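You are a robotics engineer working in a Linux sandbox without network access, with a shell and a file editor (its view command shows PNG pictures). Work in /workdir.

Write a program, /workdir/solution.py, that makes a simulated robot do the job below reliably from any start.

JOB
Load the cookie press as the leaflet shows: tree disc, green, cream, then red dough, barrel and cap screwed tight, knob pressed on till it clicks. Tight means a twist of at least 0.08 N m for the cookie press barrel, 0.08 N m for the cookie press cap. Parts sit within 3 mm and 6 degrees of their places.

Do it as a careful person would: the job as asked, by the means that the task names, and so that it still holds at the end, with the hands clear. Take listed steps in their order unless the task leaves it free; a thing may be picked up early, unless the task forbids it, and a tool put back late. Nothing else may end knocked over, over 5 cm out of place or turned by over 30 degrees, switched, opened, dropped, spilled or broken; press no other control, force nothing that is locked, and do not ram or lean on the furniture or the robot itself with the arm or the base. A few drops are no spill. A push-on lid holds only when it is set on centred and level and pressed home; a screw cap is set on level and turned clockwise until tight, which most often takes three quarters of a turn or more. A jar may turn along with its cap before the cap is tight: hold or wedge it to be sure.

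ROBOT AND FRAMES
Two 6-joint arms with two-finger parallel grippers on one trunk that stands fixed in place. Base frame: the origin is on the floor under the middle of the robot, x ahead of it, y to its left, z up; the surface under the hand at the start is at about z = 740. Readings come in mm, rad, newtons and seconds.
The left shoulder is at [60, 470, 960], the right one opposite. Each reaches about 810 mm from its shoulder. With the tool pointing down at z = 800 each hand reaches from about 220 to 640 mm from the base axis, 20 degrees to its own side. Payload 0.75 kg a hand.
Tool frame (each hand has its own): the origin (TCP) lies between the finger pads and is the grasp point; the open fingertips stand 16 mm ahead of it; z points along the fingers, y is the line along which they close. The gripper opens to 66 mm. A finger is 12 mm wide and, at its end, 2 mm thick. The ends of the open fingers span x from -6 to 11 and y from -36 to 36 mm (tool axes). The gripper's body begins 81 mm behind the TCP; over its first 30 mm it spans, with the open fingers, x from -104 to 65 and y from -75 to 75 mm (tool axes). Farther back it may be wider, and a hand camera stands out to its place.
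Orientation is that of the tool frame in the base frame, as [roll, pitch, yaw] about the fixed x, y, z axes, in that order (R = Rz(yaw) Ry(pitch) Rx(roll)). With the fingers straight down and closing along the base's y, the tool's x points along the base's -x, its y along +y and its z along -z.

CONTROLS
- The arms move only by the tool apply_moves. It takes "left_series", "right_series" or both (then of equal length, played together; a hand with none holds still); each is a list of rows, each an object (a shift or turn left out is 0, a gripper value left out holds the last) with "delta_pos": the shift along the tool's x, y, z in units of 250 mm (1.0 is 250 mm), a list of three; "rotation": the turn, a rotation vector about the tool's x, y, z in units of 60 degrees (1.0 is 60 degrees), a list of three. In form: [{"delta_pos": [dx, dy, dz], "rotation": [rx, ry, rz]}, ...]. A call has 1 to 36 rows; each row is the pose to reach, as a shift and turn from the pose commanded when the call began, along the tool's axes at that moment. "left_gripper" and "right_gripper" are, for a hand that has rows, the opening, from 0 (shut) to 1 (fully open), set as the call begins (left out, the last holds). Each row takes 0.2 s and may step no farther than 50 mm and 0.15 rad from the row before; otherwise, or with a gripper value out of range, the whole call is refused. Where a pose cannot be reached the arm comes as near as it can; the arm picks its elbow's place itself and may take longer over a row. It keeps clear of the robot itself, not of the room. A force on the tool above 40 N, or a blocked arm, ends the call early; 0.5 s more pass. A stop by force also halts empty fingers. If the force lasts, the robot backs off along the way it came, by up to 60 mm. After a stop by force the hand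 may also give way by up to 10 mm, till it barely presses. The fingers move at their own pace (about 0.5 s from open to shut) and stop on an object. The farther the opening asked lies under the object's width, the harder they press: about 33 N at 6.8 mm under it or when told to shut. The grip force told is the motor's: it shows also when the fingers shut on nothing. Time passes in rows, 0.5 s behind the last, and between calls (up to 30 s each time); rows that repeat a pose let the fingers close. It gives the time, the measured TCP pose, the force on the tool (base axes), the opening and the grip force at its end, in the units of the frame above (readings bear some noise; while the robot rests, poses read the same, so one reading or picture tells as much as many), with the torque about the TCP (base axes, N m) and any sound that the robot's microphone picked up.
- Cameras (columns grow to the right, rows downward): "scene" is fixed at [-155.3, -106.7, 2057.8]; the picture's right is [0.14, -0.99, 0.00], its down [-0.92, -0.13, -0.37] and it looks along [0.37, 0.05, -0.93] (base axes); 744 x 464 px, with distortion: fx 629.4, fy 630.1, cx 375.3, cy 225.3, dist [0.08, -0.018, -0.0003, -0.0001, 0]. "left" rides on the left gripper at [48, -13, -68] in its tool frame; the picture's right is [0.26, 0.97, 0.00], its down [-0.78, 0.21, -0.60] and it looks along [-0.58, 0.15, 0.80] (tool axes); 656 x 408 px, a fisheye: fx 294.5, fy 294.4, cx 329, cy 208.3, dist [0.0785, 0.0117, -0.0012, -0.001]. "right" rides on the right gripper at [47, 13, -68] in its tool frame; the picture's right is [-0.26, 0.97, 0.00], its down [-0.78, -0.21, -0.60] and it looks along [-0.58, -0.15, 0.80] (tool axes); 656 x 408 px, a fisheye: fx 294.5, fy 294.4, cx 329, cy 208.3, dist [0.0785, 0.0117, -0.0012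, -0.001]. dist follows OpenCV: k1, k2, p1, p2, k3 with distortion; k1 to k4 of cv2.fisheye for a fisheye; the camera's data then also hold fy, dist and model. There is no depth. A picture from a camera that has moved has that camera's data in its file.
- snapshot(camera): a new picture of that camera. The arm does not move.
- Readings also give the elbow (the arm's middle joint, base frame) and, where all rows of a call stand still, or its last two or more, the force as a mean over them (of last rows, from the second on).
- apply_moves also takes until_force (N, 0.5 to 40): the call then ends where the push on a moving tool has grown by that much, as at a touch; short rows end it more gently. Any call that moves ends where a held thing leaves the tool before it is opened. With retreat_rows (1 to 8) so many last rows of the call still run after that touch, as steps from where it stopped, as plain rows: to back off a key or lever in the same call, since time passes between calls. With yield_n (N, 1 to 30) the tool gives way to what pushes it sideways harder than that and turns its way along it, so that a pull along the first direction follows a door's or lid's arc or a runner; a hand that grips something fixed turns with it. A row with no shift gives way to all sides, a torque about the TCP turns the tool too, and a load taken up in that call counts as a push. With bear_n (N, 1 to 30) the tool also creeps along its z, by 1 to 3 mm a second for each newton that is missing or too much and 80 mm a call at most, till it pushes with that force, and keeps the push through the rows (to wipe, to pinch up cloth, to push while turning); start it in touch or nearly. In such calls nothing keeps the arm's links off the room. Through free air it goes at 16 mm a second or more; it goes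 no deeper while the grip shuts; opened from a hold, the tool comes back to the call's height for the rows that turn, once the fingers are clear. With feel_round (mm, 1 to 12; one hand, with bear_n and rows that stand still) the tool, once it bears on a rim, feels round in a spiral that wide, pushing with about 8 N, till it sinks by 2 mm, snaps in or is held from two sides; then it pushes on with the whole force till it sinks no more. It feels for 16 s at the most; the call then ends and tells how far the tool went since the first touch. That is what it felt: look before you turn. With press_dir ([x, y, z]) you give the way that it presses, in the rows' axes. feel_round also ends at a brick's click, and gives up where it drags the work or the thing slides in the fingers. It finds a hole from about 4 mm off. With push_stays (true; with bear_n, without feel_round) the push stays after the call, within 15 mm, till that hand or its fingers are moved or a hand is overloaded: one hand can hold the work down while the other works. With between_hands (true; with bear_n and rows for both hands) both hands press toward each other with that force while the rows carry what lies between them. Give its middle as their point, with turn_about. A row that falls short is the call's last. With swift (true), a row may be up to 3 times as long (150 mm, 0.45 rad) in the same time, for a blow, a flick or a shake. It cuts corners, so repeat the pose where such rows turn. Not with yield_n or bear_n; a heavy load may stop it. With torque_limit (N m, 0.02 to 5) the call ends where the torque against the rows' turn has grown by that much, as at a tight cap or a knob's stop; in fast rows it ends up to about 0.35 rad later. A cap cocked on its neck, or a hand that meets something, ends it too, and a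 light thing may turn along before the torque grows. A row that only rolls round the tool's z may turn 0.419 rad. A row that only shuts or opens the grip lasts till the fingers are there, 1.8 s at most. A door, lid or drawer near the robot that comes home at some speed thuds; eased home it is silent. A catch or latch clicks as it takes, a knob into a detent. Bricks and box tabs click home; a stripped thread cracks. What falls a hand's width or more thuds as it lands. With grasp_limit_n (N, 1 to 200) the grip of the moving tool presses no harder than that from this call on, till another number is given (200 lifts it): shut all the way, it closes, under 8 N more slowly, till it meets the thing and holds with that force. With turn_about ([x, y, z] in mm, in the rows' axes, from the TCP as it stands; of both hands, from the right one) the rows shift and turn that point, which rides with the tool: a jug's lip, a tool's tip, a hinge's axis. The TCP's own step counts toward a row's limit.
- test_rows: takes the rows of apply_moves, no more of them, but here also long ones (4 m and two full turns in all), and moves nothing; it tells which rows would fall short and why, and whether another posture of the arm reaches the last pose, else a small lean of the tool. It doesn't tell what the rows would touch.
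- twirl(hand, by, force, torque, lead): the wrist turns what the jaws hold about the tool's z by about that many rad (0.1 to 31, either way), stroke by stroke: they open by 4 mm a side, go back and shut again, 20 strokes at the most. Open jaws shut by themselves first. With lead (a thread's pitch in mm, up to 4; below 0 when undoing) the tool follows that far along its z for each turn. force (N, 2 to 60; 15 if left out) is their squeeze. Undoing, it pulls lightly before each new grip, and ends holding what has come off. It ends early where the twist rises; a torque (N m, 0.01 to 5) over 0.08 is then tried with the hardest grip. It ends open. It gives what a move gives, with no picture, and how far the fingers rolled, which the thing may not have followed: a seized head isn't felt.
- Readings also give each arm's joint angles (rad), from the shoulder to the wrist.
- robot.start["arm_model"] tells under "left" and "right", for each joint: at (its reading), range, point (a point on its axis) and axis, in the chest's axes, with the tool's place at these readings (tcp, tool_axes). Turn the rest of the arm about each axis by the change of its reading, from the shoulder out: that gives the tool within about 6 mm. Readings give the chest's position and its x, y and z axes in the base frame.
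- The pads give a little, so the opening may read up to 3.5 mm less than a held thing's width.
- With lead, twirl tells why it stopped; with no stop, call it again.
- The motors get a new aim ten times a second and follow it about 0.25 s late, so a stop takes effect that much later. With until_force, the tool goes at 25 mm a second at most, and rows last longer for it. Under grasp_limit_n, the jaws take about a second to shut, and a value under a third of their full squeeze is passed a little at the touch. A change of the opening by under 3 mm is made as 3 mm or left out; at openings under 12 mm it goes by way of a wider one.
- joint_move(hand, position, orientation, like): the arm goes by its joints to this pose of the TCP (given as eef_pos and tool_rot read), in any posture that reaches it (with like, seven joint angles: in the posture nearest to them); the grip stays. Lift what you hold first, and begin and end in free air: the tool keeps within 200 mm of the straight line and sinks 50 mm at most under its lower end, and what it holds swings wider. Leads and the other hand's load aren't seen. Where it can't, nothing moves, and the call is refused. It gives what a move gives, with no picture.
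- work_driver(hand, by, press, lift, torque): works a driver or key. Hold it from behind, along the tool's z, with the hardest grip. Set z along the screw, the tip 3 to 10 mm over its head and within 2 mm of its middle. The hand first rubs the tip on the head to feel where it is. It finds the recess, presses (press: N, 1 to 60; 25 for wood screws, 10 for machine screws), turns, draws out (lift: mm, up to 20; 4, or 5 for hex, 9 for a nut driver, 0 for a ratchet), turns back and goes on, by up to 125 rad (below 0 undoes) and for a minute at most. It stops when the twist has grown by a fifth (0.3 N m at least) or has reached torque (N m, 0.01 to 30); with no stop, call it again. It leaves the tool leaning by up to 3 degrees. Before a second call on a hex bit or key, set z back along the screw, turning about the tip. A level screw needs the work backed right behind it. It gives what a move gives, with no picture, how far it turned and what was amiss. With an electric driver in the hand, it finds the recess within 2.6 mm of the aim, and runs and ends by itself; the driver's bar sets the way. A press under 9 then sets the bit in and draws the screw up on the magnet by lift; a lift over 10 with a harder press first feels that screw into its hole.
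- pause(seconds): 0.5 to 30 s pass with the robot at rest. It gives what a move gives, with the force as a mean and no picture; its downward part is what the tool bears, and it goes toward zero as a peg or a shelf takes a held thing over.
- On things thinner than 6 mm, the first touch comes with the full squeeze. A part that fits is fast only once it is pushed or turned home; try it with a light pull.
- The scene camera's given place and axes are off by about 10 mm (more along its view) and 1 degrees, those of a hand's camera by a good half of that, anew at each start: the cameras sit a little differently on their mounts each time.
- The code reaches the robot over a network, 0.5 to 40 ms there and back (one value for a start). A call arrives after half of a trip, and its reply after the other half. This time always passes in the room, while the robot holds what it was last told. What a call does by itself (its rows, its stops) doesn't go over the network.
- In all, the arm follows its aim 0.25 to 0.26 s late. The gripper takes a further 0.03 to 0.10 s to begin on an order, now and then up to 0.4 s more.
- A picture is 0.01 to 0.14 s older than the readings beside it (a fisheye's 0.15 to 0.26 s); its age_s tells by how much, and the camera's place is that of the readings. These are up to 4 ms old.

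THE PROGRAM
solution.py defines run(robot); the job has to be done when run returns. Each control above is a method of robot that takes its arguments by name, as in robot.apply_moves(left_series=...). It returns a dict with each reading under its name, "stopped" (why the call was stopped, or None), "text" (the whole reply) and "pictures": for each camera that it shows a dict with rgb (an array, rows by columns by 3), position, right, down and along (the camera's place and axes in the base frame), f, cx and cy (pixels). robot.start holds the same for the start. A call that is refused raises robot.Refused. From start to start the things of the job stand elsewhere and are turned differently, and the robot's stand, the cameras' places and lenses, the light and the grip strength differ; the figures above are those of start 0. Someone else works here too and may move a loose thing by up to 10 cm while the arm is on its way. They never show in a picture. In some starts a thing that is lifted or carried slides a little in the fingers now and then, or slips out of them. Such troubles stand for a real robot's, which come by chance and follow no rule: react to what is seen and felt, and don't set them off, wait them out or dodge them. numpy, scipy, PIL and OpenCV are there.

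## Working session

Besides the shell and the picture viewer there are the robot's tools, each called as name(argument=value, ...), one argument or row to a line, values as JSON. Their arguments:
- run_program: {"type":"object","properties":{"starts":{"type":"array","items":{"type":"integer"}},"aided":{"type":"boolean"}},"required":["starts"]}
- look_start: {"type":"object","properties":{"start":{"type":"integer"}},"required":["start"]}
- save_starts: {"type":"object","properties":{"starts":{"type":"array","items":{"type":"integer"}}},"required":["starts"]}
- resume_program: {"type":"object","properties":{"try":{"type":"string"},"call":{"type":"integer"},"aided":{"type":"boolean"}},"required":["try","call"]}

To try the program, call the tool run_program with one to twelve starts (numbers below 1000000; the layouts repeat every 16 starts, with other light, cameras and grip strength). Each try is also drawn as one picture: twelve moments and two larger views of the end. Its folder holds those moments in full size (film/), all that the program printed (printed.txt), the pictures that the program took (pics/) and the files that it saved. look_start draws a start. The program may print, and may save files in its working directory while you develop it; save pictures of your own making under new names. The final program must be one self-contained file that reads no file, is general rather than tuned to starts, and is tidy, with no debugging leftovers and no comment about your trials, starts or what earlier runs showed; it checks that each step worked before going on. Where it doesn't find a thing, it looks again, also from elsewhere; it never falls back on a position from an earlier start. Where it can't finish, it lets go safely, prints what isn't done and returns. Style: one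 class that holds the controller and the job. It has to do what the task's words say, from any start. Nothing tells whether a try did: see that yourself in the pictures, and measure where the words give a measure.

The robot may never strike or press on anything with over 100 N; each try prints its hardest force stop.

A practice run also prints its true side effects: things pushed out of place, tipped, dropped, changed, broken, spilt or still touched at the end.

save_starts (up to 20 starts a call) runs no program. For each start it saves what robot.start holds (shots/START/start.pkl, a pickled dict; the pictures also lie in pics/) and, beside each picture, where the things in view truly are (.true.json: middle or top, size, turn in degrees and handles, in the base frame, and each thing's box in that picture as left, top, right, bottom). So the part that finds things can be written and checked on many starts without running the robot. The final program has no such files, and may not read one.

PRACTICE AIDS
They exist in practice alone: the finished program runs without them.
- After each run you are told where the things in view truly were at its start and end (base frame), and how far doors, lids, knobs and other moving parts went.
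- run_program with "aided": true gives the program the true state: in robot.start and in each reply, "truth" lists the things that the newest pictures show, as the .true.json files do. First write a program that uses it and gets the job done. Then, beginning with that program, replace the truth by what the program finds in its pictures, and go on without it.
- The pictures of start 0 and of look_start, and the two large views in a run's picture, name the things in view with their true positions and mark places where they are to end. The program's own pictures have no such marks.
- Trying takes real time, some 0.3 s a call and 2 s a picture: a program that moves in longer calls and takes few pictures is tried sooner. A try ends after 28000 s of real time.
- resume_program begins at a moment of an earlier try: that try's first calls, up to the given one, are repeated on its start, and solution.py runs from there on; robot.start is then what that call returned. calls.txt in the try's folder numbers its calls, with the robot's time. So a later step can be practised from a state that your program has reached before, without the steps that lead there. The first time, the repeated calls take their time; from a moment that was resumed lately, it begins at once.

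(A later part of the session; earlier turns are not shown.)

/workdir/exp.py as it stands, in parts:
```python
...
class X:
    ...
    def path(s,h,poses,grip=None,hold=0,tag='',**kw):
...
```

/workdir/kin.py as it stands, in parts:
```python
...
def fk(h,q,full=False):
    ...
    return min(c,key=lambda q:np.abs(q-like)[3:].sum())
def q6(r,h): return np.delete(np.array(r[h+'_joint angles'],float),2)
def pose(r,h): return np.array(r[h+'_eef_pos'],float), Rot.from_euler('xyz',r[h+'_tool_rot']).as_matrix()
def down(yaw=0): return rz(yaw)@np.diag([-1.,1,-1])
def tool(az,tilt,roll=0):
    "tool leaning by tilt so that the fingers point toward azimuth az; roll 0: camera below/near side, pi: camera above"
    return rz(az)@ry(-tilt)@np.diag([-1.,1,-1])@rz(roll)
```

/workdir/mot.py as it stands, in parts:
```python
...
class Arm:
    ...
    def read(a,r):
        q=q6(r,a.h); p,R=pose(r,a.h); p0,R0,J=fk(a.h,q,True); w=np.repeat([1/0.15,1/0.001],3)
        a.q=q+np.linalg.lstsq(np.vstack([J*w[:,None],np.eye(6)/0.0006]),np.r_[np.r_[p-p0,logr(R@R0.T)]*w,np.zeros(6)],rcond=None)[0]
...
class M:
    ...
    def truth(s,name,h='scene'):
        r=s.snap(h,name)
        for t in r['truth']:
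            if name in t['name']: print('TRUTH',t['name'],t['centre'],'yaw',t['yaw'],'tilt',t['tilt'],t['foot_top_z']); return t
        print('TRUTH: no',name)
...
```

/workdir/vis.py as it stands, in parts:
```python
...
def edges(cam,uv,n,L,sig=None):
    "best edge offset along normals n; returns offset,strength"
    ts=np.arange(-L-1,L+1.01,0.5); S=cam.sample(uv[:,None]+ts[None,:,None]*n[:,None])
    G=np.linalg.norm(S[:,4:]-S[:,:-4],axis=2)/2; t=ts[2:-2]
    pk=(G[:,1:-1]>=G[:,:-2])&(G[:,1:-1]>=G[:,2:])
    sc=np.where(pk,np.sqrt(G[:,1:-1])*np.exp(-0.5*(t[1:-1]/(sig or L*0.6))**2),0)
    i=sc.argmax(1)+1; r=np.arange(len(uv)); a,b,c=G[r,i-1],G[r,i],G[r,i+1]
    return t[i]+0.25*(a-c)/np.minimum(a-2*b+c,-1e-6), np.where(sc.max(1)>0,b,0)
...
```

View /tmp/a.png

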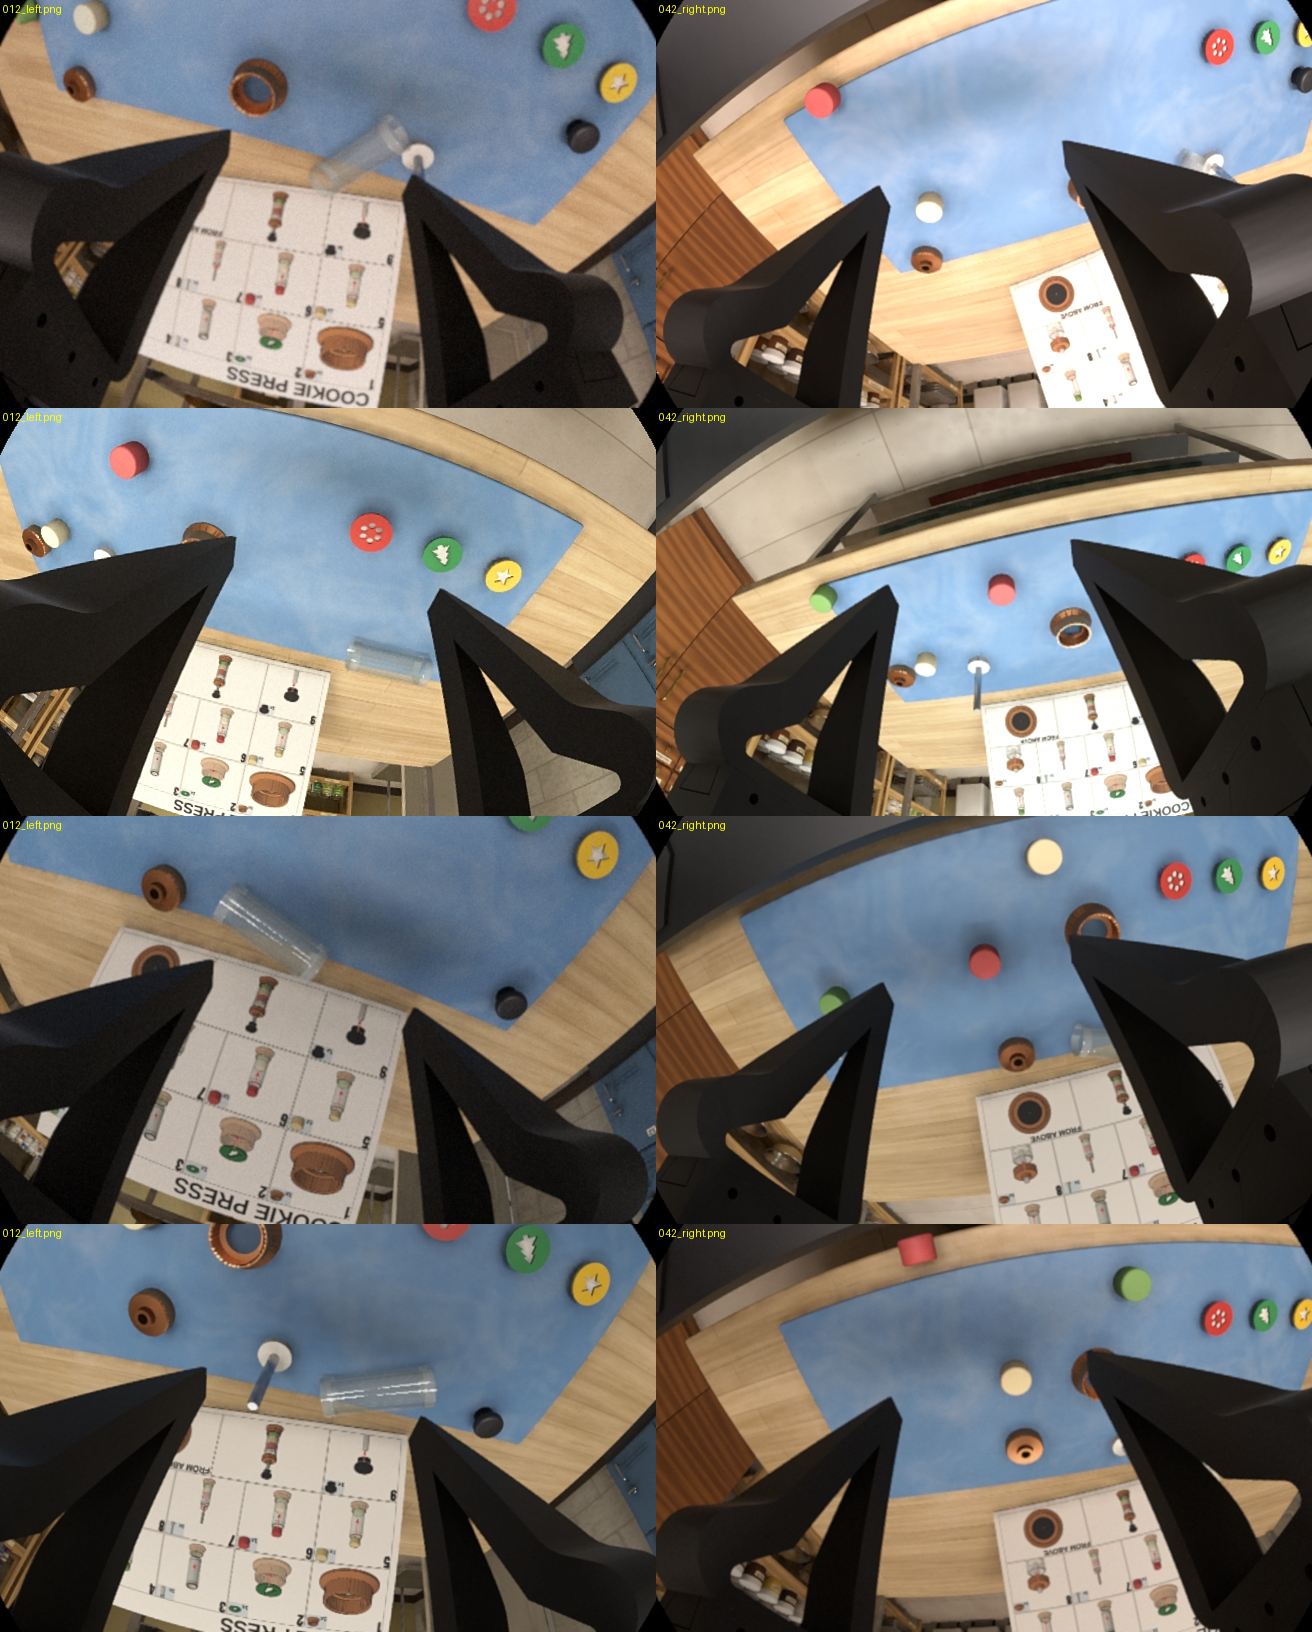

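```bash
mkdir -p /workdir/src && cd /workdir && cat > src/10_kin.py <<'E'
"""Loads the cookie press: disc, barrel, three doughs, plunger, cap and knob.

Lengths are in mm, angles in rad and forces in N. Every part is a solid of revolution, and its
pose is the middle of its underside together with the direction of its axis.
"""
import itertools
from types import SimpleNamespace as Record

import cv2
import numpy as np
from scipy.spatial.transform import Rotation

UP = np.array([0.0, 0.0, 1.0])
TABLE_Z, BOARD_Z = 740.0, 750.0
BOARD_HALF = np.array([165.0, 400.0])

# ---------------------------------------------------------------- kinematics

SIDE = {"left": -1.0, "right": 1.0}
SHOULDER = {hand: np.array([60.0, -470.0 * side, 960.0]) for hand, side in SIDE.items()}
UPPER_ARM, FOREARM, HAND = np.array([59.55, 0.0, 300.0]), 300.0, 199.8
JOINT_LOW = np.array([-2.4, -1.6, 0.45, -1.45, -1.5, -2.75])
JOINT_HIGH = np.array([2.4, 1.1, 2.85, 1.45, 2.05, 2.75])
FRICTION = np.array([2.0, 10.5, 8.0, 3.0, 4.5, 4.0]) * 1e-3  # how far each joint trails its aim
STIFFNESS = np.array([43.0, 265.0, 227.0, 10.4, 37.1, 10.4])  # N m per rad


def norm(v):
    return np.linalg.norm(v, axis=-1)


def unit(v):
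    return v / (norm(v)[..., None] + 1e-12)


def rot(vector):
    return Rotation.from_rotvec(vector).as_matrix()


def unrot(matrix):
    return Rotation.from_matrix(matrix).as_rotvec()


def turn(axis, angle):
    """Rotation matrices about the x (0), y (1) or z (2) axis."""
    i, j = (axis + 1) % 3, (axis + 2) % 3
    m = np.zeros(np.shape(angle) + (3, 3))
    m[..., axis, axis] = 1
    m[..., i, i] = m[..., j, j] = np.cos(angle)
    m[..., j, i] = np.sin(angle)
    m[..., i, j] = -m[..., j, i]
    return m


def frame(axis):
    """The smallest rotation that takes z to the given axis."""
    pivot = np.cross(UP, axis)
    if norm(pivot) < 1e-9:
        pivot = np.array([1e-9, 0.0, 0.0])
    return rot(pivot / norm(pivot) * np.arctan2(norm(pivot), axis[2]))


def heading(azimuth):
    return np.array([np.cos(azimuth), np.sin(azimuth), 0.0])


def bearing(hand, point):
    """Azimuth of a point as seen from that hand's shoulder."""
    d = point[:2] - SHOULDER[hand][:2]
    return np.arctan2(d[1], d[0])


def pointing(azimuth, tilt=0.0, roll=0.0):
    """Tool axes with the fingers down, leaning by tilt toward the azimuth, then rolled."""
    return turn(2, azimuth) @ turn(1, np.pi - tilt) @ turn(2, roll)


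def forward(hand, q):
    """TCP, tool axes, elbow and wrist for joint angles q, one set or many."""
    s = SIDE[hand]
    upper = turn(2, s * q[..., 0]) @ turn(1, q[..., 1])
    fore = upper @ turn(1, q[..., 2])
    axes = fore @ turn(2, s * q[..., 3]) @ turn(1, q[..., 4]) @ turn(2, s * q[..., 5])
    elbow = SHOULDER[hand] + upper @ UPPER_ARM
    wrist = elbow + fore[..., 2] * FOREARM
    return wrist + axes[..., 2] * HAND, axes, elbow, wrist


def jacobian(hand, q):
    """Shift (rows 0 to 2) and turn (rows 3 to 5) of the tool for each joint."""
    p, axes = forward(hand, q + np.vstack([np.zeros(6), np.eye(6) * 1e-6]))[:2]
    return np.hstack([p[1:] - p[0], unrot(axes[1:] @ axes[0].T)]).T * 1e6


def inverse(hand, p, axes):
    """Joint angles for tool poses; NaN where the arm is too short."""
    s = SIDE[hand]
    w = p - axes[..., 2] * HAND - SHOULDER[hand]
    upper, slant = norm(UPPER_ARM), np.arctan2(UPPER_ARM[0], UPPER_ARM[2])
    c = (norm(w) ** 2 - upper ** 2 - FOREARM ** 2) / (2 * upper * FOREARM)
    bend = np.arccos(np.where(abs(c) < 1, c, np.nan))
    swing = np.arctan2(w[..., 1], w[..., 0])
    lift = (np.arctan2(norm(w[..., :2]), w[..., 2])
            - np.arctan2(FOREARM * np.sin(bend), upper + FOREARM * np.cos(bend)))
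    m = np.swapaxes(turn(2, swing) @ turn(1, lift + bend), -1, -2) @ axes
    k = np.where(m[..., 0, 2] < 0, -1.0, 1.0)
    return np.stack([s * swing, lift - slant, bend + slant,
                     s * np.arctan2(k * m[..., 1, 2], k * m[..., 0, 2]),
                     k * np.arccos(np.clip(m[..., 2, 2], -1, 1)),
                     s * np.arctan2(k * m[..., 2, 1], -k * m[..., 2, 0])], -1)


def within_limits(q):
    return ((q > JOINT_LOW) & (q < JOINT_HIGH)).all(-1)


def radius(hand, point):
    return norm(point[..., :2] - SHOULDER[hand][:2])


def flex(arm, q):
    """True joint angles less the motors' readings: fixed offsets and sag under the arm's weight."""
    p, axes, _, wrist = forward(arm.hand, q)
    r = radius(arm.hand, p)
    error = np.zeros(q.shape) + arm.model[:6]
    error[..., 1] += arm.model[6] * r / 400
    error[..., 2] += arm.model[7] * (np.sin(q[..., 1] + q[..., 2]) + 0.4 * norm(axes[..., :2, 2]))
    error[..., 4] += arm.model[8] * (radius(arm.hand, wrist) - r) / 200
    return error


def tool_pose(arm, q=None):
    """True TCP and tool axes for motor readings q, by default the present ones."""
    q = arm.q if q is None else q
    p, axes = forward(arm.hand, q + flex(arm, q))[:2]
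    return p + arm.model[9:12], axes


def solve(arm, p, axes):
    """Motor readings at which the tool truly has this pose."""
    q = inverse(arm.hand, p - arm.model[9:12], axes)
    return q - flex(arm, q - flex(arm, q))


def read_joints(hand, reply):
    """Joint readings, sharpened by the reading of the tool's pose."""
    q = np.delete(np.array(reply[hand + "_joint angles"], float), 2)
    p, axes = forward(hand, q)[:2]
    told = Rotation.from_euler("xyz", reply[hand + "_tool_rot"]).as_matrix()
    weight = np.repeat([1 / 0.15, 1 / 0.001], 3)
    miss = np.r_[reply[hand + "_eef_pos"] - p, unrot(told @ axes.T)] * weight
    rows = np.vstack([jacobian(hand, q) * weight[:, None], np.eye(6) / 0.0006])
    return q + np.linalg.lstsq(rows, np.r_[miss, np.zeros(6)], rcond=None)[0]


def trail(arm, q):
    """Where the joints come to rest less their aim, for the arm's way of travel and push."""
    droop = np.array([0, -4 + 17 * radius(arm.hand, forward(arm.hand, q)[0]) / 400, 7, 0, 0, 0]) * 1e-3
    load = jacobian(arm.hand, q)[2] * arm.push / 1000 / STIFFNESS if arm.push else 0
    return droop - arm.way * FRICTION + arm.trim + load

E
cat > /tmp/sv.py <<'E'
exec(open('/workdir/src/10_kin.py').read())
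import sys; sys.path.insert(0,'/workdir')
import kin
q=np.array([.5,.1,1.6,.4,1.1,-2.]); 
for h in SIDE:
    p,R,J=kin.fk(h,q,True); print(abs(forward(h,q)[0]-p).max(),abs(jacobian(h,q)-J).max(),abs(inverse(h,p,R)-q).max(),abs(pointing(.3,.4,.5)-kin.tool(.3,.4,.5)).max())
q[4]=-.4; print(inverse(h,*forward(h,q)[:2]))
print(frame(np.array([0,0,-1.])),frame(UP))
E
python3 /tmp/sv.py; python3 - <<'E'
import pickle,numpy as np
for s in (0,5,9,29):
    d=pickle.load(open(f'/workdir/shots/{s}/start.pkl','rb'))
    print({k:v for k,v in d['pictures']['left'].items() if k!='rgb'}); print(d['left_eef_pos'],d['right_eef_pos'],d['chest position'],d['left_joint angles'])
E
```

```text
0.0 0.0001999313805924885 6.661338147750939e-16 0.0
0.0 0.0001999313805924885 6.661338147750939e-16 0.0
[ 0.5  0.1  1.6  0.4 -0.4 -2. ]
[[ 1.00000000e+00  0.00000000e+00  0.00000000e+00]
 [ 0.00000000e+00 -1.00000000e+00 -1.00000021e-09]
 [ 0.00000000e+00  1.00000021e-09 -1.00000000e+00]] [[ 1.e+00  0.e+00  0.e+00]
 [ 0.e+00  1.e+00 -1.e-09]
 [ 0.e+00  1.e-09  1.e+00]]
{'position': array([ 261.2,  161.7, 1128.6]), 'right': array([-0.2515,  0.9678,  0.013 ]), 'down': array([0.7812, 0.195 , 0.593 ]), 'along': array([ 0.5714,  0.1592, -0.8051]), 'f': 294.5, 'cx': 329.0, 'cy': 208.3, 'fy': 294.4, 'dist': array([ 0.0785,  0.0117, -0.0012, -0.001 ]), 'model': 'fisheye', 'age_s': 0.212}
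[308.1, 173.5, 1060.0] [277.7, -77.4, 1065.7] [-0.0, -0.1, 959.9] [0.874, 0.101, 0.0, 1.445, 0.0, 1.611, 0.869]
{'position': array([ 272.4,  138.9, 1094. ]), 'right': array([-0.2505,  0.968 ,  0.0125]), 'down': array([0.7834, 0.1951, 0.59  ]), 'along': array([ 0.5687,  0.1576, -0.8073]), 'f': 294.5, 'cx': 329.0, 'cy': 208.3, 'fy': 294.4, 'dist': array([ 0.0785,  0.0117, -0.0012, -0.001 ]), 'model': 'fisheye', 'age_s': 0.185}
[318.3, 152.5, 1025.5] [278.5, -75.2, 1049.2] [-0.1, 0.1, 960.1] [0.887, 0.183, 0.0, 1.45, 0.002, 1.522, 0.883]
{'position': array([ 230.4,   64.6, 1150. ]), 'right': array([-0.2512,  0.9678,  0.0174]), 'down': array([0.7812, 0.1921, 0.594 ]), 'along': array([ 0.5715,  0.1628, -0.8042]), 'f': 294.5, 'cx': 329.0, 'cy': 208.3, 'fy': 294.4, 'dist': array([ 0.0785,  0.0117, -0.0012, -0.001 ]), 'model': 'fisheye', 'age_s': 0.225}
[277.8, 79.1, 1081.8] [432.3, -283.3, 1028.5] [-0.1, 0.2, 960.1] [1.063, 0.342, 0.0, 1.031, 0.0, 1.785, 1.058]
{'position': array([ 288.1,   99.6, 1113.3]), 'right': array([-0.2518,  0.9677,  0.0149]), 'down': array([0.7819, 0.1943, 0.5923]), 'along': array([ 0.5703,  0.1608, -0.8056]), 'f': 294.5, 'cx': 329.0, 'cy': 208.3, 'fy': 294.4, 'dist': array([ 0.0785,  0.0117, -0.0012, -0.001 ]), 'model': 'fisheye', 'age_s': 0.157}
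[334.1, 113.6, 1045.0] [328.4, -128.3, 991.2] [-0.0, -0.0, 959.9] [0.916, 0.332, 0.0, 1.173, 0.0, 1.655, 0.911]
```

```bash
cd /workdir && cat > src/20_shapes.py <<'E'
# ---------------------------------------------------------------- shapes

# Cross-sections as (radius, height, whether that corner shows as a line inside the silhouette).
PROFILES = {
    "foot": [(17.3, 0, 0), (34.2, 0, 0), (34.2, 3, 1), (27.4, 10, 0), (27.4, 28, 1), (23.9, 28, 1),
             (23.9, 10.8, 0), (17.3, 10.8, 0)],
    "disc": [(0, 0, 0), (22.8, 0, 0), (22.8, 3, 0), (0, 3, 0)],
    "barrel": [(20, 0, 0), (22.7, 0, 1), (22.7, 125, 1), (20, 125, 0)],
    "dough": [(0, 0, 0), (16.9, 0, 0), (18.4, 1.5, 0), (18.4, 26.5, 0), (16.9, 28, 0), (0, 28, 0)],
    "plunger": [(0, 0, 0), (19.2, 0, 0), (19.2, 11.7, 1), (5.7, 11.7, 1), (5.7, 98, 0), (4.5, 100, 0),
                (0, 100, 0)],
    "cap": [(23.5, 0, 0), (27, 0, 0), (27, 17, 1), (11, 17, 1), (11, 26, 1), (6.35, 26, 1),
            (6.35, 15, 0), (23.5, 15, 0)],
    "knob": [(0, 0, 0), (14.4, 0, 0), (14.4, 12.5, 0), (17, 13, 0), (19.7, 17, 0), (19.7, 25, 0),
             (18.3, 28, 0), (15, 29, 0), (0, 29, 0)],
}
GRID = 6  # cells per mm of a shape's cross-section


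def make_shape(layers):
    """Samples the rims and flanks of a stack of parts, given as (kind, height of its underside)."""
    profiles = [(kind, np.array(PROFILES[kind], float) + [0, z, 0]) for kind, z in layers]
    reach, height = np.vstack([p for _, p in profiles])[:, :2].max(0)
    solid = np.zeros((int(height * GRID) + 13, int(reach * GRID) + 13), np.uint8)
    rims, flanks = [], []
    for kind, p in profiles:
        if kind != "barrel":
            corners = np.c_[np.where(p[:, 0] == 0, -2, p[:, 0]), p[:, 1] + 1] * GRID
            cv2.fillPoly(solid, [np.round(corners).astype(np.int32)], 1)
        along = np.roll(p, -1, 0)[:, :2] - p[:, :2]
        normals = unit(np.c_[along[:, 1], -along[:, 0]])
        for i, (r, z, line) in enumerate(p):
            angles = np.linspace(0, 2 * np.pi, int(r * 3), endpoint=False)
            rims += [(r, z, a, *normals[i - 1], *normals[i], line, kind == "barrel") for a in angles]
            count = int(norm(along[i]) / 2)
            if normals[i, 0] > 0.05 and count > 1:
                flanks += [(*(p[i, :2] + along[i] * t), *normals[i]) for t in (np.arange(count) + 0.5) / count]
    return Record(rims=np.array(rims), flanks=np.array(flanks).reshape(-1, 4), radius=reach, height=height,
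                  solid=cv2.erode(solid, np.ones((3, 3), np.uint8)) > 0, profiles=[p for _, p in profiles])


SHAPES = {kind: make_shape([(kind, 0)]) for kind in PROFILES}


def make_body(shape, base, axis=UP):
    return Record(shape=shape, base=np.array(base, float), axis=np.array(axis, float))


def on_axis(body, height):
    return body.base + body.axis * height


def middle(body):
    return on_axis(body, body.shape.height / 2)


def hides(body, points, eye):
    """Which of the points lie behind the body's opaque material, seen from eye."""
    shape, rays = body.shape, unit(eye - points)
    size = np.hypot(shape.radius, shape.height / 2)
    nearest = ((middle(body) - points) * rays).sum(1)
    near = norm(points + rays * np.maximum(nearest, 0)[:, None] - middle(body)) < size
    steps = np.maximum(nearest[near, None] + np.arange(-size, size, 1.0), 0.7)
    local = (points[near, None] + rays[near, None] * steps[..., None] - body.base) @ frame(body.axis)
    rows = np.clip(((local[..., 2] + 1) * GRID + 0.5).astype(int), 0, shape.solid.shape[0] - 1)
    columns = np.minimum((norm(local[..., :2]) * GRID + 0.5).astype(int), shape.solid.shape[1] - 1)
    near[near] = shape.solid[rows, columns].any(1)
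    return near


def outline(body, eye, others=()):
    """Points and tangents of the body's silhouette and sharp rims that can be seen from eye."""
    axes = frame(body.axis)
    e = (eye - body.base) @ axes
    out, azimuth = max(norm(e[:2]), 1e-6), np.arctan2(e[1], e[0])
    r, z, a, r0, z0, r1, z1, line, clear = body.shape.rims.T
    before, after = (nr * (out * np.cos(a - azimuth) - r) + nz * (e[2] - z) > 0 for nr, nz in ((r0, z0), (r1, z1)))
    keep = np.where(clear > 0, line > 0, (before != after) | (before & (line > 0)))
    r, z, a = r[keep], z[keep], a[keep]
    points, tangents = [np.c_[r * np.cos(a), r * np.sin(a), z]], [np.c_[-np.sin(a), np.cos(a), 0 * a]]
    r, z, nr, nz = body.shape.flanks.T
    c = (r - nz * (e[2] - z) / nr) / out
    r, z, nr, nz, c = (v[abs(c) < 1] for v in (r, z, nr, nz, c))
    for a in (azimuth + np.arccos(c), azimuth - np.arccos(c)):
        points.append(np.c_[r * np.cos(a), r * np.sin(a), z])
        tangents.append(np.c_[-nz * np.cos(a), -nz * np.sin(a), nr])
    points, tangents = np.vstack(points) @ axes.T + body.base, np.vstack(tangents) @ axes.T
    for screen in (body, *others):
        seen = ~hides(screen, points, eye)
        points, tangents = points[seen], tangents[seen]
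    return points, tangents


def board_outline(board, eye):
    """Points of the board's silhouette, with tangents that have the board on their left."""
    axes, points, tangents = turn(2, board[2]), [], []
    for i, sign in itertools.product((0, 1), (-1, 1)):
        out = axes[:, i] * sign
        edge = np.r_[board[:2], 0] + out * BOARD_HALF[i]
        edge[2] = TABLE_Z if (eye - edge) @ out > 0 else BOARD_Z
        spots = np.arange(12 - BOARD_HALF[1 - i], BOARD_HALF[1 - i] - 11, 6.0)
        points.append(edge + spots[:, None] * np.cross(UP, out))
        tangents.append(np.tile(np.cross(UP, out), (len(spots), 1)))
    return np.vstack(points), np.vstack(tangents)


# One finger in tool axes, y counted from its pad: three sharp edges, and two hulls that cover it.
FINGER_EDGES = [((18.5, 21.3, -31), (8.9, 2.03, 15.5), 0.2, 0.95, 16), ((8.9, 0.05, 15.5), (-0.74, 0, 15.3), 0.2, 0.8, 5),
                ((-0.74, 0, 15.3), (-17.45, 4.55, -31), 0.05, 0.9, 16)]
FINGER_WAIST = [(20, 23, -36), (20, 0, -36), (-19, 4.5, -36), (-19, 23, -36)]
FINGER_HULLS = [FINGER_WAIST + [(8.9, 2, 15.5), (8.9, 0, 15.5), (-0.8, 0, 15.5), (-0.8, 2, 15.5)],
                FINGER_WAIST + [(x, y, z) for x, z in ((28, -42), (28, -64), (-45, -64)) for y in (0, 32)]]


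def finger_outline(width):
    """Points and tangents of both fingers' sharp edges, in tool axes."""
    points, tangents = [], []
    for (a, b, first, last, count), sign in itertools.product(FINGER_EDGES, (-1, 1)):
        a, b = ((np.array(v) + [0, width / 2, 0]) * [1, sign, 1] for v in (a, b))
        points.append(a + (b - a) * np.linspace(first, last, count)[:, None])
        tangents.append(np.tile(unit(b - a), (count, 1)))
    return np.vstack(points), np.vstack(tangents)

E
cat > src/30_camera.py <<'E'
# ---------------------------------------------------------------- pictures


def camera_pose(arm, q):
    p, axes = tool_pose(arm, q)
    return p + axes @ (arm.mount[0] + arm.model[12:15]), axes @ rot(arm.model[15:18]) @ arm.mount[1]


def make_view(arm, picture):
    image = cv2.GaussianBlur(np.asarray(picture["rgb"], np.float32), (0, 0), 0.7)
    view = Record(arm=arm, q=arm.q, width=arm.width, image=image, edges=None, k=np.array(picture["dist"]),
                  f=np.array([picture["f"], picture["fy"]]), c=np.array([picture["cx"], picture["cy"]]))
    place_camera(view)
    mask_fingers(view)
    return view


def place_camera(view):
    view.eye, view.axes = camera_pose(view.arm, view.q)


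def project(view, points):
    """Pixels of points in the base frame, through the fisheye lens."""
    local = (points - view.eye) @ view.axes
    r = norm(local[..., :2]) + 1e-9
    angle = np.minimum(np.arctan2(r, local[..., 2]), 1.6)
    s, k = angle ** 2, view.k
    return local[..., :2] * (angle * (1 + s * (k[0] + s * (k[1] + s * (k[2] + s * k[3])))) / r)[..., None] * view.f + view.c


def mask_fingers(view):
    """Marks the pixels that show the room: not the fingers, nor the dark rim of the lens."""
    free = np.zeros(view.image.shape[:2], np.uint8)
    cv2.circle(free, tuple(int(v) for v in view.c), 335, 1, -1)
    p, axes = tool_pose(view.arm, view.q)
    for hull, sign in itertools.product(FINGER_HULLS, (-1, 1)):
        corners = (np.array(hull) + [0, view.width / 2, 0]) * [1, sign, 1]
        points = corners[:, None, None] + (corners[None] - corners[:, None])[:, :, None] * np.linspace(0, 0.5, 4)[:, None]
        pixels = project(view, points.reshape(-1, 3) @ axes.T + p)
        cv2.fillConvexPoly(free, cv2.convexHull(pixels.astype(np.int32)), 0)
    view.free = cv2.erode(free, np.ones((7, 7), np.uint8), borderValue=0)


def sample(image, pixels):
    flat = pixels.reshape(-1, 2).astype(np.float32)
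    padded = np.vstack([flat, np.zeros((-len(flat) % 256 + 256, 2), np.float32)]).reshape(-1, 256, 2)
    values = cv2.remap(image, padded, None, cv2.INTER_LINEAR)
    return values.reshape(-1, *image.shape[2:])[:len(flat)].reshape(*pixels.shape[:-1], *image.shape[2:])


def across(view, points, tangents):
    """Pixels of outline points, and the direction across the outline there."""
    pixels = project(view, points)
    along = unit(project(view, points + tangents * 0.1) - pixels)
    return pixels, np.stack([-along[..., 1], along[..., 0]], -1)


def find_edges(view, points, tangents, reach, board=False, masked=True):
    """Looks across an outline for the nearest clear edge; for the board, for the end of the blue."""
    pixels, normals = across(view, points, tangents)
    height, width = view.free.shape
    seen = sample(view.free, pixels) > 0 if masked else (abs(pixels - view.c) < [width / 2 - 12, height / 2 - 12]).all(1)
    points, pixels, normals = points[seen], pixels[seen], normals[seen]
    steps = np.arange(-reach - 1.5, reach + 1.6, 0.5)
    lines = pixels[:, None] + steps[:, None] * normals[:, None]
    colours = sample(view.image, lines)
    change = (colours[:, 4:] - colours[:, :-4]) / 2
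    if board:
        slope = np.maximum(change[..., 0] - change[..., 2], 0) * (sample(view.free, lines[:, 2:-2]) > 0)
    else:
        slope = norm(change)
    peak = (slope[:, 1:-1] >= slope[:, :-2]) & (slope[:, 1:-1] >= slope[:, 2:])
    merit = peak * slope[:, 1:-1] ** (2 if board else 0.5) * np.exp(-0.5 * (steps[3:-3] / (0.6 * reach)) ** 2)
    best = merit.argmax(1)
    a, b, c = (slope[np.arange(len(best)), best + i] for i in range(3))
    strength = np.where(merit.max(1, initial=0) > 0, b, 0)
    slopes = np.stack([((project(view, points + step) - pixels) * normals).sum(1) for step in np.eye(3) * 0.01], 1) * 100
    return Record(points=points, slopes=slopes, weight=strength ** 2 / (strength ** 2 + (100 if board else 16)),
                  offset=steps[best + 3] + 0.25 * (a - c) / np.minimum(a - 2 * b + c, -1e-6))


def edge_support(view, points, tangents, shifts, masked=True):
    """For each shift of an outline: the summed evidence of edges along it, and how many points are in view."""
    if view.edges is None:
        gx, gy = (cv2.Sobel(view.image, cv2.CV_32F, *order) / 8 for order in ((1, 0), (0, 1)))
        view.edges = cv2.GaussianBlur(np.stack([(gx * gx - gy * gy).sum(2), 2 * (gx * gy).sum(2)], -1), (0, 0), 0.8)
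    normals = across(view, points, tangents)[1]
    pixels = project(view, points + shifts[:, None])
    doubled = np.c_[normals[:, 0] ** 2 - normals[:, 1] ** 2, 2 * normals[:, 0] * normals[:, 1]]
    energy = (sample(view.edges, pixels) * doubled).sum(2)
    size = np.sqrt(abs(energy))
    seen = sample(view.free, pixels) > 0 if masked else np.ones(energy.shape, bool)
    return (np.where(energy > 0, 1, -0.5) * size / (size + 6) * seen).sum(1), seen.sum(1)


def lattice(axes, reach, step):
    """Shifts along the given axes, up to reach either way."""
    ranges = [np.arange(-int(r / step), int(r / step) + 1) * step for r in reach]
    return np.array(list(itertools.product(*ranges)), float) @ axes.T


def robust_step(rows, offsets, weights, scale, stiffness, drift):
    """Least-squares step that plays down outliers; a prior of that stiffness pulls the drift back."""
    step = np.zeros(rows.shape[1])
    for width in (3 * scale, 1.5 * scale, scale, scale):
        w = weights / (1 + ((offsets - rows @ step) / width) ** 2) / scale ** 2
        step = np.linalg.solve(rows.T @ (rows * w[:, None]) + np.diag(stiffness), rows.T @ (w * offsets) - stiffness * drift)
    return step


def fit_body(body, views, spread, axes=np.eye(3), others=(), reaches=(5, 3, 2, 2)):
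    """Moves a body onto its edges. The spread of three shifts and three turns along axes says how freely."""
    body, drift, stiffness = make_body(body.shape, body.base, body.axis), np.zeros(6), 1 / np.array(spread, float) ** 2
    for reach in reaches:
        centre = middle(body)
        found = [find_edges(view, *outline(body, view.eye, others), reach) for view in views]
        rows = np.vstack([np.hstack([f.slopes @ axes, np.cross(f.points - centre, f.slopes) @ axes]) for f in found])
        offsets, weights = np.concatenate([f.offset for f in found]), np.concatenate([f.weight for f in found])
        step = robust_step(rows, offsets, weights * 0.3, 0.3 * reach, stiffness, drift)
        drift += step
        body.axis = rot(axes @ step[3:]) @ body.axis
        body.base = centre + axes @ step[:3] - body.axis * body.shape.height / 2
    body.count = len(offsets)
    body.match = (weights * np.exp(-0.5 * ((offsets - rows @ step) / 0.7) ** 2)).sum() / (len(offsets) + 10)
    return body


def search_body(body, views, shifts, others=()):
    """The shifted copy of a body whose outline has the best support."""
    support, count = np.sum([edge_support(view, *(v[::2] for v in outline(body, view.eye, others)), shifts)
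                             for view in views], 0)
    merit = support / (count + 20)
    best = make_body(body.shape, body.base + shifts[merit.argmax()], body.axis)
    best.support = merit.max()
    return best


# ---------------------------------------------------------------- calibration

# Expected size of the errors: joint offsets, sag, shift of the shoulder, shift and turn of the camera.
MODEL_SPREAD = np.array([0.05] * 6 + [0.015] * 3 + [3.0] * 3 + [5.0] * 3 + [0.015] * 3)


def blueness(image):
    return (image[..., 2] - image[..., 0]) / (image[..., 2] + image[..., 0] + 100)


def find_board(views):
    """Rough place of the board as (x, y, yaw): where its rectangle covers the most blue."""
    grid = np.stack(np.meshgrid(np.arange(0, 1000, 10.0), np.arange(-800, 800, 10.0), BOARD_Z, indexing="ij"), -1)[:, :, 0]
    votes = np.zeros(grid.shape[:2], np.float32)
    for view in views:
        pixels = project(view, grid)
        votes += np.where(blueness(sample(view.image, pixels)) > 0.06, 1, -1) * sample(view.free, pixels)
    cover = cv2.blur(np.sign(votes), (81, 33), borderType=cv2.BORDER_CONSTANT)
    return np.r_[grid[np.unravel_index(cover.argmax(), cover.shape)][:2], 0.0]


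def finger_edges(view):
    p, axes = tool_pose(view.arm, view.q)
    points, tangents = finger_outline(view.width)
    return points @ axes.T + p, tangents @ axes.T


def find_mount(arm, views):
    """Shifts the camera on its mount until the fingers' edges fall where the pictures show them."""
    shifts = lattice(np.eye(3), (11, 11, 15), 1.0)
    support = sum(edge_support(view, *finger_edges(view), shifts @ tool_pose(arm, view.q)[1].T, masked=False)[0]
                  for view in views)
    arm.model[12:15] -= shifts[support.argmax()]
    for view in views:
        place_camera(view)
        mask_fingers(view)


def camera_slopes(view):
    """Shift and turn of the camera for each entry of its arm's model."""
    rows = []
    for step in np.eye(len(MODEL_SPREAD)) * 1e-6:
        eye, axes = camera_pose(Record(hand=view.arm.hand, mount=view.arm.mount, model=view.arm.model + step), view.q)
        rows.append(np.r_[eye - view.eye, unrot(axes @ view.axes.T)] * 1e6)
    return np.array(rows).T


def calibrate(arms, views, board, landmarks, reaches):
    """Adjusts both arms' models, the board and the upright landmarks to the edges in all views."""
    size = len(MODEL_SPREAD)
    spread = np.r_[MODEL_SPREAD, MODEL_SPREAD, 100, 100, 0.1, np.tile([20, 20, 0.3], len(landmarks))]
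    for reach in reaches:
        blocks = []
        for view in views:
            first, slopes = size * arms.index(view.arm), camera_slopes(view)
            near = min(reach, 4)
            features = [("fingers", find_edges(view, *finger_edges(view), near, masked=False)),
                        ("board", find_edges(view, *board_outline(board, view.eye), reach, board=True))]
            features += [(i, find_edges(view, *outline(body, view.eye), near)) for i, body in enumerate(landmarks)]
            for owner, f in features:
                rows = np.zeros((len(f.offset), len(spread)))
                rows[:, first:first + size] = -np.hstack([f.slopes, np.cross(f.points - view.eye, f.slopes)]) @ slopes
                if owner == "fingers":
                    rows[:, first:first + 12] = 0
                elif owner == "board":
                    rows[:, 2 * size:2 * size + 2] = f.slopes[:, :2]
                    rows[:, 2 * size + 2] = np.cross(f.points - np.r_[board[:2], 0], f.slopes)[:, 2]
                else:
                    rows[:, 2 * size + 3 + 3 * owner:2 * size + 6 + 3 * owner] = f.slopes
                scale = 0.25 * (reach if owner == "board" else near)
                blocks.append((rows / scale, f.offset / scale, f.weight * 0.2))
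        drift = np.r_[arms[0].model, arms[1].model, np.zeros(len(spread) - 2 * size)]
        step = robust_step(*(np.concatenate(v) for v in zip(*blocks)), 1.0, 1 / spread ** 2, drift)
        for i, arm in enumerate(arms):
            arm.model += step[i * size:(i + 1) * size]
        board += step[2 * size:2 * size + 3]
        for body, shift in zip(landmarks, step[2 * size + 3:].reshape(-1, 3)):
            body.base[:2] += shift[:2]
        for view in views:
            place_camera(view)
    for view in views:
        mask_fingers(view)

E
cat > src/60_motion.py <<'E'
# ---------------------------------------------------------------- the job


class Trouble(Exception):
    """A step did not go as planned; it is begun again after a new look."""


class CookiePressLoader:
    """Drives both arms by their hand cameras and loads the press step by step."""

    def __init__(self, robot):
        self.robot, self.reply = robot, robot.start
        self.left, self.right = self.arms = [self.make_arm(hand) for hand in SIDE]
        self.board = None
        self.parts = {}
        self.heard = ""

    def make_arm(self, hand):
        start, q = self.robot.start, read_joints(hand, self.robot.start)
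        picture, (p, axes) = start["pictures"][hand], forward(hand, q)[:2]
        camera = Rotation.from_matrix(np.c_[picture["right"], picture["down"], picture["along"]]).as_matrix()
        return Record(hand=hand, q=q, goal=q, aim=None, way=np.zeros(6), trim=np.zeros(6), push=0.0, held=None,
                      width=start[hand + "_width"], model=np.zeros(len(MODEL_SPREAD)),
                      mount=(axes.T @ (picture["position"] - p), axes.T @ camera))

    # ------------------------------------------------------------ motion

    def note(self, reply):
        self.reply = reply
        self.heard += "".join(line for line in reply["text"].splitlines() if line.startswith("heard"))
        for arm in self.arms:
            arm.q, arm.width = read_joints(arm.hand, reply), reply[arm.hand + "_width"]

    def anchor(self, arm):
        """Commands the arm to where it stands, so that later rows start from a known pose."""
        arm.goal, arm.way, arm.push = arm.q, np.zeros(6), 0.0
        arm.aim = arm.goal - trail(arm, arm.goal)
        p, axes = forward(arm.hand, arm.aim)[:2]
        try:
            self.note(self.robot.joint_move(hand=arm.hand, position=p.tolist(), like=np.insert(arm.aim, 2, 0).tolist(),
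                                            orientation=Rotation.from_matrix(axes).as_euler("xyz").tolist()))
        except self.robot.Refused:
            arm.aim = arm.q

    def play(self, arm, goals, **options):
        """Leads the joints through goals, aiming off for droop and friction. None relaxes them where they are."""
        aims = [arm.aim]
        for goal in goals:
            if goal is None:
                arm.way = np.zeros(6)
            else:
                arm.way, arm.goal = np.clip(arm.way + (goal - arm.goal) / 0.002, -1, 1), goal
            last, aim = aims[-1], arm.goal - trail(arm, arm.goal)
            p, axes = forward(arm.hand, np.array([last, aim]))[:2]
            count = int(max(norm(p[1] - p[0]) / 42, norm(unrot(axes[0].T @ axes[1])) / 0.13)) + 1
            aims += [last + (aim - last) * (i + 1) / count for i in range(count)]
        for first in range(0, len(aims) - 1, 36):
            p, axes = forward(arm.hand, np.array(aims[first:first + 37]))[:2]
            rows = [{"delta_pos": (axes[0].T @ (p[i] - p[0]) / 250).tolist(),
                     "rotation": (unrot(axes[0].T @ axes[i]) / np.radians(60)).tolist()} for i in range(1, len(p))]
            self.note(self.robot.apply_moves(**{arm.hand + "_series": rows}, **options))
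            if self.reply["stopped"]:
                reason = self.reply["stopped"]
                self.anchor(arm)
                raise Trouble(reason)
        arm.aim = aims[-1]

    def line(self, arm, p, axes=None, step=25.0, start=None):
        """Joint goals that take the tool straight to a pose."""
        p0, axes0 = tool_pose(arm, arm.goal if start is None else start)
        spin = np.zeros(3) if axes is None else unrot(axes0.T @ axes)
        count = int(max(norm(p - p0) / step, norm(spin) / 0.1)) + 1
        t = np.arange(1, count + 1)[:, None] / count
        goals = solve(arm, p0 + (p - p0) * t, axes0 @ rot(spin * t))
        if np.isnan(goals).any():
            raise Trouble("a pose is out of reach")
        return list(goals)

    def swing(self, arm, goal, start=None):
        """Joint goals that turn all joints evenly to a posture."""
        start = arm.goal if start is None else start
        p, axes = forward(arm.hand, np.linspace(start, goal, 9))[:2]
        angle = norm(unrot(np.swapaxes(axes[:-1], 1, 2) @ axes[1:])).max()
        return list(np.linspace(start, goal, int(8 * max(norm(np.diff(p, axis=0)).max() / 30, angle / 0.11)) + 2)[1:])

    def grip(self, arm, width, force=200):
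        self.play(arm, [None])
        self.play(arm, [None], **{arm.hand + "_gripper": min(width / 66, 1.0)}, grasp_limit_n=force)

    def snap(self, arm):
        return make_view(arm, self.robot.snapshot(camera=arm.hand)["pictures"][arm.hand])

E
cat > src/65_survey.py <<'E'
    # ------------------------------------------------------------ looking

    def park_pose(self, arm):
        return solve(arm, np.array([250.0, -470 * SIDE[arm.hand], 1040.0]), pointing(0.0))

    def viewpoint(self, arm, target, azimuth, tilt, roll, distance):
        """A posture whose camera has the target well in view, leaning the tool out as far as it must."""
        for lean in np.arange(0, 1.2, 0.1):
            axes = rot(np.cross(heading(bearing(arm.hand, target)), UP) * lean) @ pointing(azimuth, tilt, roll)
            ray = axes @ unit(np.array([-0.38, 0.1 * -SIDE[arm.hand], 1.0]))
            q = solve(arm, target - ray * distance - axes @ arm.mount[0], axes)
            if within_limits(q):
                return q
        return None

    def survey_views(self, arm, postures):
        views = []
        for i, q in enumerate(postures):
            self.play(arm, self.swing(arm, q) + [q, q], **{arm.hand + "_gripper": 1.0 if i % 3 == 0 else 0.2})
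            views.append(self.snap(arm))
        self.play(arm, self.swing(arm, self.park_pose(arm)), **{arm.hand + "_gripper": 1.0})
        return views

    def survey(self):
        """Looks the board over with both hand cameras, which also calibrates the arms."""
        for arm in self.arms:
            self.anchor(arm)
            self.play(arm, self.line(arm, np.r_[tool_pose(arm)[0][:2], max(tool_pose(arm)[0][2], 1040)]))
            self.play(arm, self.swing(arm, self.park_pose(arm)))
        views = []
        for arm in self.arms:
            s = SIDE[arm.hand]
            mine = self.survey_views(arm, [solve(arm, np.array([x, -s * y, 1040.0]), pointing(0.0, tilt))
                                           for x, y, tilt in ((230, 390, 0), (400, 300, 0), (260, 100, 0))])
            find_mount(arm, mine)
            views += mine
        self.board = find_board(views)
        for arm in self.arms:
            s, postures = SIDE[arm.hand], []
            for ahead, aside, azimuth, tilt, roll, distance in SURVEY:
                target = np.r_[self.board[:2] + [ahead, -s * aside], BOARD_Z]
                q = self.viewpoint(arm, target, s * azimuth, tilt, s * roll, distance)
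                if q is not None and self.above_everything(arm, q):
                    postures.append(q)
            views += self.survey_views(arm, postures)
        return views

    def above_everything(self, arm, q):
        p = tool_pose(arm, q)[0]
        return p[2] > 925 and p[0] < self.board[0] + 195 + (p[2] - TABLE_Z) * 0.72 - 130

E
cat > src/55_const.py <<'E'
# Survey views: the spot aimed at, from the board's middle (ahead, to the arm's own side); the tool's
# azimuth, tilt and roll; the camera's distance.
SURVEY = [(-60, 320, 0, 0, 0, 330), (100, 300, 0, 0.1, 0, 330), (0, 250, 0, 0, 1.5, 310), (-110, 170, 0.3, 0.15, 2.7, 330),
          (110, 130, 0.2, 0.2, 0, 330), (-60, 50, 0.3, 0, 0, 320), (60, 60, 1.0, 0.45, 0.9, 380), (-20, 180, 0.5, 0, -1.6, 310),
          (60, 200, -0.4, 0.4, 0, 430)]

E
cat > build.py <<'E'
import glob
s=''.join(open(f).read()+('\n' if not f.split('/')[-1].startswith(('6','7','8')) else '') for f in sorted(glob.glob('/workdir/src/*.py')))
import re
s=re.sub(r'\n{4,}','\n\n\n',s).rstrip()+'\n'
open('/workdir/press.py','w').write(s); print(s.count('\n'),'lines')
E
cat > rec.py <<'E'
import pickle,glob,cv2,numpy as np,os
class Recorder:
    def __init__(s,robot):
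        s.robot=robot; s.start=robot.start; s.Refused=robot.Refused; s.calls=[]; s.truth={}
        s.first={k:v for k,v in robot.start.items()}; s.see(robot.start)
    def see(s,r):
        for t in r.get('truth') or []: s.truth[t['name']]=t
    def __getattr__(s,name):
        def f(**kw):
            try: r=getattr(s.robot,name)(**kw)
            except s.Refused as e: s.calls.append((name,kw,('Refused',str(e)))); raise
            s.see(r); c=dict(r); c['pictures']={h:{k:v for k,v in p.items() if k!='rgb'} for h,p in (r.get('pictures') or {}).items()}
            s.calls.append((name,kw,c)); return r
        return f
    def save(s): pickle.dump((s.first,s.calls),open('rec.pkl','wb'))
class Done(BaseException): pass
class Replay:
    class Refused(Exception): pass
    def __init__(s,d,upto=None):
        s.start,s.calls=pickle.load(open(d+'/rec.pkl','rb')); s.i=0; s.truth={}; s.see(s.start); s.upto=upto
        s.pic={}
        for h in ('left','right','scene'):
            I=[i for i,c in enumerate(s.calls) if isinstance(c[2],dict) and h in c[2]['pictures']]; F=sorted(glob.glob(f'{d}/pics/*_{h}.png'),key=lambda f:int(os.path.basename(f).split('_')[0]))
            for i,f in zip(I[::-1],F[::-1]): s.pic[i,h]=f
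    see=Recorder.see
    def reply(s,i):
        r=dict(s.calls[i][2]); r['pictures']={h:dict(p,rgb=cv2.imread(s.pic[i,h])[...,::-1].copy()) for h,p in r['pictures'].items()}; return r
    def __getattr__(s,name):
        def f(**kw):
            if s.i>=(s.upto or len(s.calls)) or s.calls[s.i][0]!=name: raise Done(s.i,name)
            s.i+=1
            if not isinstance(s.calls[s.i-1][2],dict): raise s.Refused()
            r=s.reply(s.i-1); s.see(r); return r
        return f
E
python3 build.py; cat > solution.py <<'E'
import sys; sys.path.insert(0,'/workdir')
from press import *; from rec import *
def run(robot):
    r=Recorder(robot)
    try:
        m=CookiePressLoader(r); v=m.survey(); print(len(v),m.board,[a.model[12:15] for a in m.arms])
    finally: r.save()
E
```

```text
656 lines
```

run_program(
  starts=[2],
  aided=true,
)

```text
start 2: the program ran to its end; ended at 125 s after 60 calls; force stops 0; side effects: none; picture: runs/036_start2/film.png
truly, at the start (base frame, mm): cookie press foot middle [488.0, 27.0, 764.0], turned -141.0 degrees; tree disc middle [330.0, 312.0, 761.0], turned -50.0 degrees; chilled green dough middle [430.0, -345.0, 760.0], turned -175.0 degrees; chilled cream dough middle [433.0, -201.0, 764.0], turned -13.0 degrees; chilled red dough middle [239.0, -252.0, 764.0], turned -160.0 degrees; cookie press plunger middle [513.0, 231.0, 800.0], turned -108.0 degrees; cookie press barrel middle [534.0, 161.0, 772.0], turned -122.0 degrees; cookie press cap middle [540.0, -262.0, 763.0], turned -151.0 degrees; cookie press knob middle [402.0, 398.0, 764.0], turned 15.0 degrees; flower disc middle [330.0, 227.0, 761.0], turned -50.0 degrees; blue work board middle [400.0, 67.0, 750.0], turned -90.0 degrees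; star disc middle [330.0, 397.0, 761.0], turned -50.0 degrees; cookie press leaflet middle [738.0, 69.0, 873.0], turned -79.0 degrees
truly, at the end (base frame, mm): cookie press foot middle [488.0, 27.0, 764.0], turned -141.0 degrees; tree disc middle [330.0, 312.0, 761.0], turned -50.0 degrees; chilled green dough middle [430.0, -345.0, 760.0], turned -175.0 degrees; chilled cream dough middle [433.0, -201.0, 764.0], turned -13.0 degrees; chilled red dough middle [239.0, -252.0, 764.0], turned -160.0 degrees; cookie press plunger middle [513.0, 231.0, 800.0], turned -108.0 degrees; cookie press barrel middle [534.0, 161.0, 772.0], turned -122.0 degrees; cookie press cap middle [540.0, -262.0, 763.0], turned -151.0 degrees; cookie press knob middle [402.0, 398.0, 764.0], turned 15.0 degrees; star disc middle [330.0, 397.0, 761.0], turned -50.0 degrees; flower disc middle [330.0, 227.0, 761.0], turned -50.0 degrees
24 [370.  70.   0.] [array([ 4.,  4., -9.]), array([ 5.,  6., -7.])]
```

```bash
cd /workdir && wc -l src/*; cat > dv.py <<'E'
import sys; sys.path.insert(0,'/workdir')
from press import *; import press; from rec import *
import time
np.set_printoptions(precision=1,suppress=True,linewidth=220)
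COL=[(0,255,0),(255,0,255),(255,255,0),(0,255,255),(255,0,0)]
def draw(view,pts,scale=1,crop=None,mask=False,text=None):
    im=cv2.resize(np.clip(view.image,0,255).astype(np.uint8),None,fx=scale,fy=scale,interpolation=cv2.INTER_CUBIC)
    if mask: cv2.drawContours(im,cv2.findContours(cv2.resize(view.free,None,fx=scale,fy=scale),cv2.RETR_LIST,cv2.CHAIN_APPROX_NONE)[0],-1,(255,128,0),1)
    for k,P in enumerate(pts):
        for u in project(view,P):
            if np.isfinite(u).all() and abs(u).max()<3000: cv2.circle(im,tuple(int(round(v)) for v in ((u+.5)*scale-.5)),1 if scale>2.5 else 0,COL[k%5],-1)
    if crop is not None: im=cv2.getRectSubPix(im,(int(crop[2]*scale),int(crop[3]*scale)),(float(crop[0]*scale),float(crop[1]*scale)))
    if text: cv2.putText(im,text,(3,12),0,.4,(255,255,0))
    return im
def sheet(ims,cols=3,size=None,out='/tmp/a.png'):
    if size: ims=[cv2.resize(i,size,interpolation=cv2.INTER_AREA) for i in ims]
    h=max(i.shape[0] for i in ims); w=max(i.shape[1] for i in ims)
    W=np.zeros((h*((len(ims)+cols-1)//cols),w*min(cols,len(ims)),3),np.uint8)
    for k,i in enumerate(ims): W[h*(k//cols):h*(k//cols)+i.shape[0],w*(k%cols):w*(k%cols)+i.shape[1]]=i
    cv2.imwrite(out,W[...,::-1])
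NAMES={'foot':'press foot','disc':'tree disc','barrel':'barrel','green':'green dough','cream':'cream dough','red':'red dough','plunger':'plunger','cap':'press cap','knob':'knob','flower':'flower','star':'star disc','board':'board'}
def tr(truth,name):
    for k,t in truth.items():
        if NAMES[name] in k: return t
E
cat > /tmp/t1.py <<'E'
from dv import *
r=Replay(sys.argv[1]); m=CookiePressLoader(r); t=time.time(); V=m.survey(); print(time.time()-t)
for re in ([60,40,25],[15,8],[4,3,2]):
    calibrate(m.arms,V,m.board,[],re); print(time.time()-t,m.board*[1,1,57.3],*[a.model*np.r_[[1000]*9,[1]*6,[1000]*3] for a in m.arms],sep='\n')
sheet([draw(v,[board_outline(m.board,v.eye)[0],finger_edges(v)[0]],2,mask=True) for v in V[:1]+V[4:5]+V[6:16]],3,size=(600,373))
E
PYTHONPATH=/workdir python3 /tmp/t1.py runs/036_start2
```

```text
  161 src/10_kin.py
  123 src/20_shapes.py
  220 src/30_camera.py
    6 src/55_const.py
   92 src/60_motion.py
   51 src/65_survey.py
  653 totalTraceback (most recent call last):
  File "/tmp/t1.py", line 1, in <module>
    from dv import *
  File "/workdir/dv.py", line 2, in <module>
    from press import *; import press; from rec import *
    ^^^^^^^^^^^^^^^^^^^
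  File "/workdir/press.py", line 9, in <module>
    import cv2
ModuleNotFoundError: No module named 'cv2'
```

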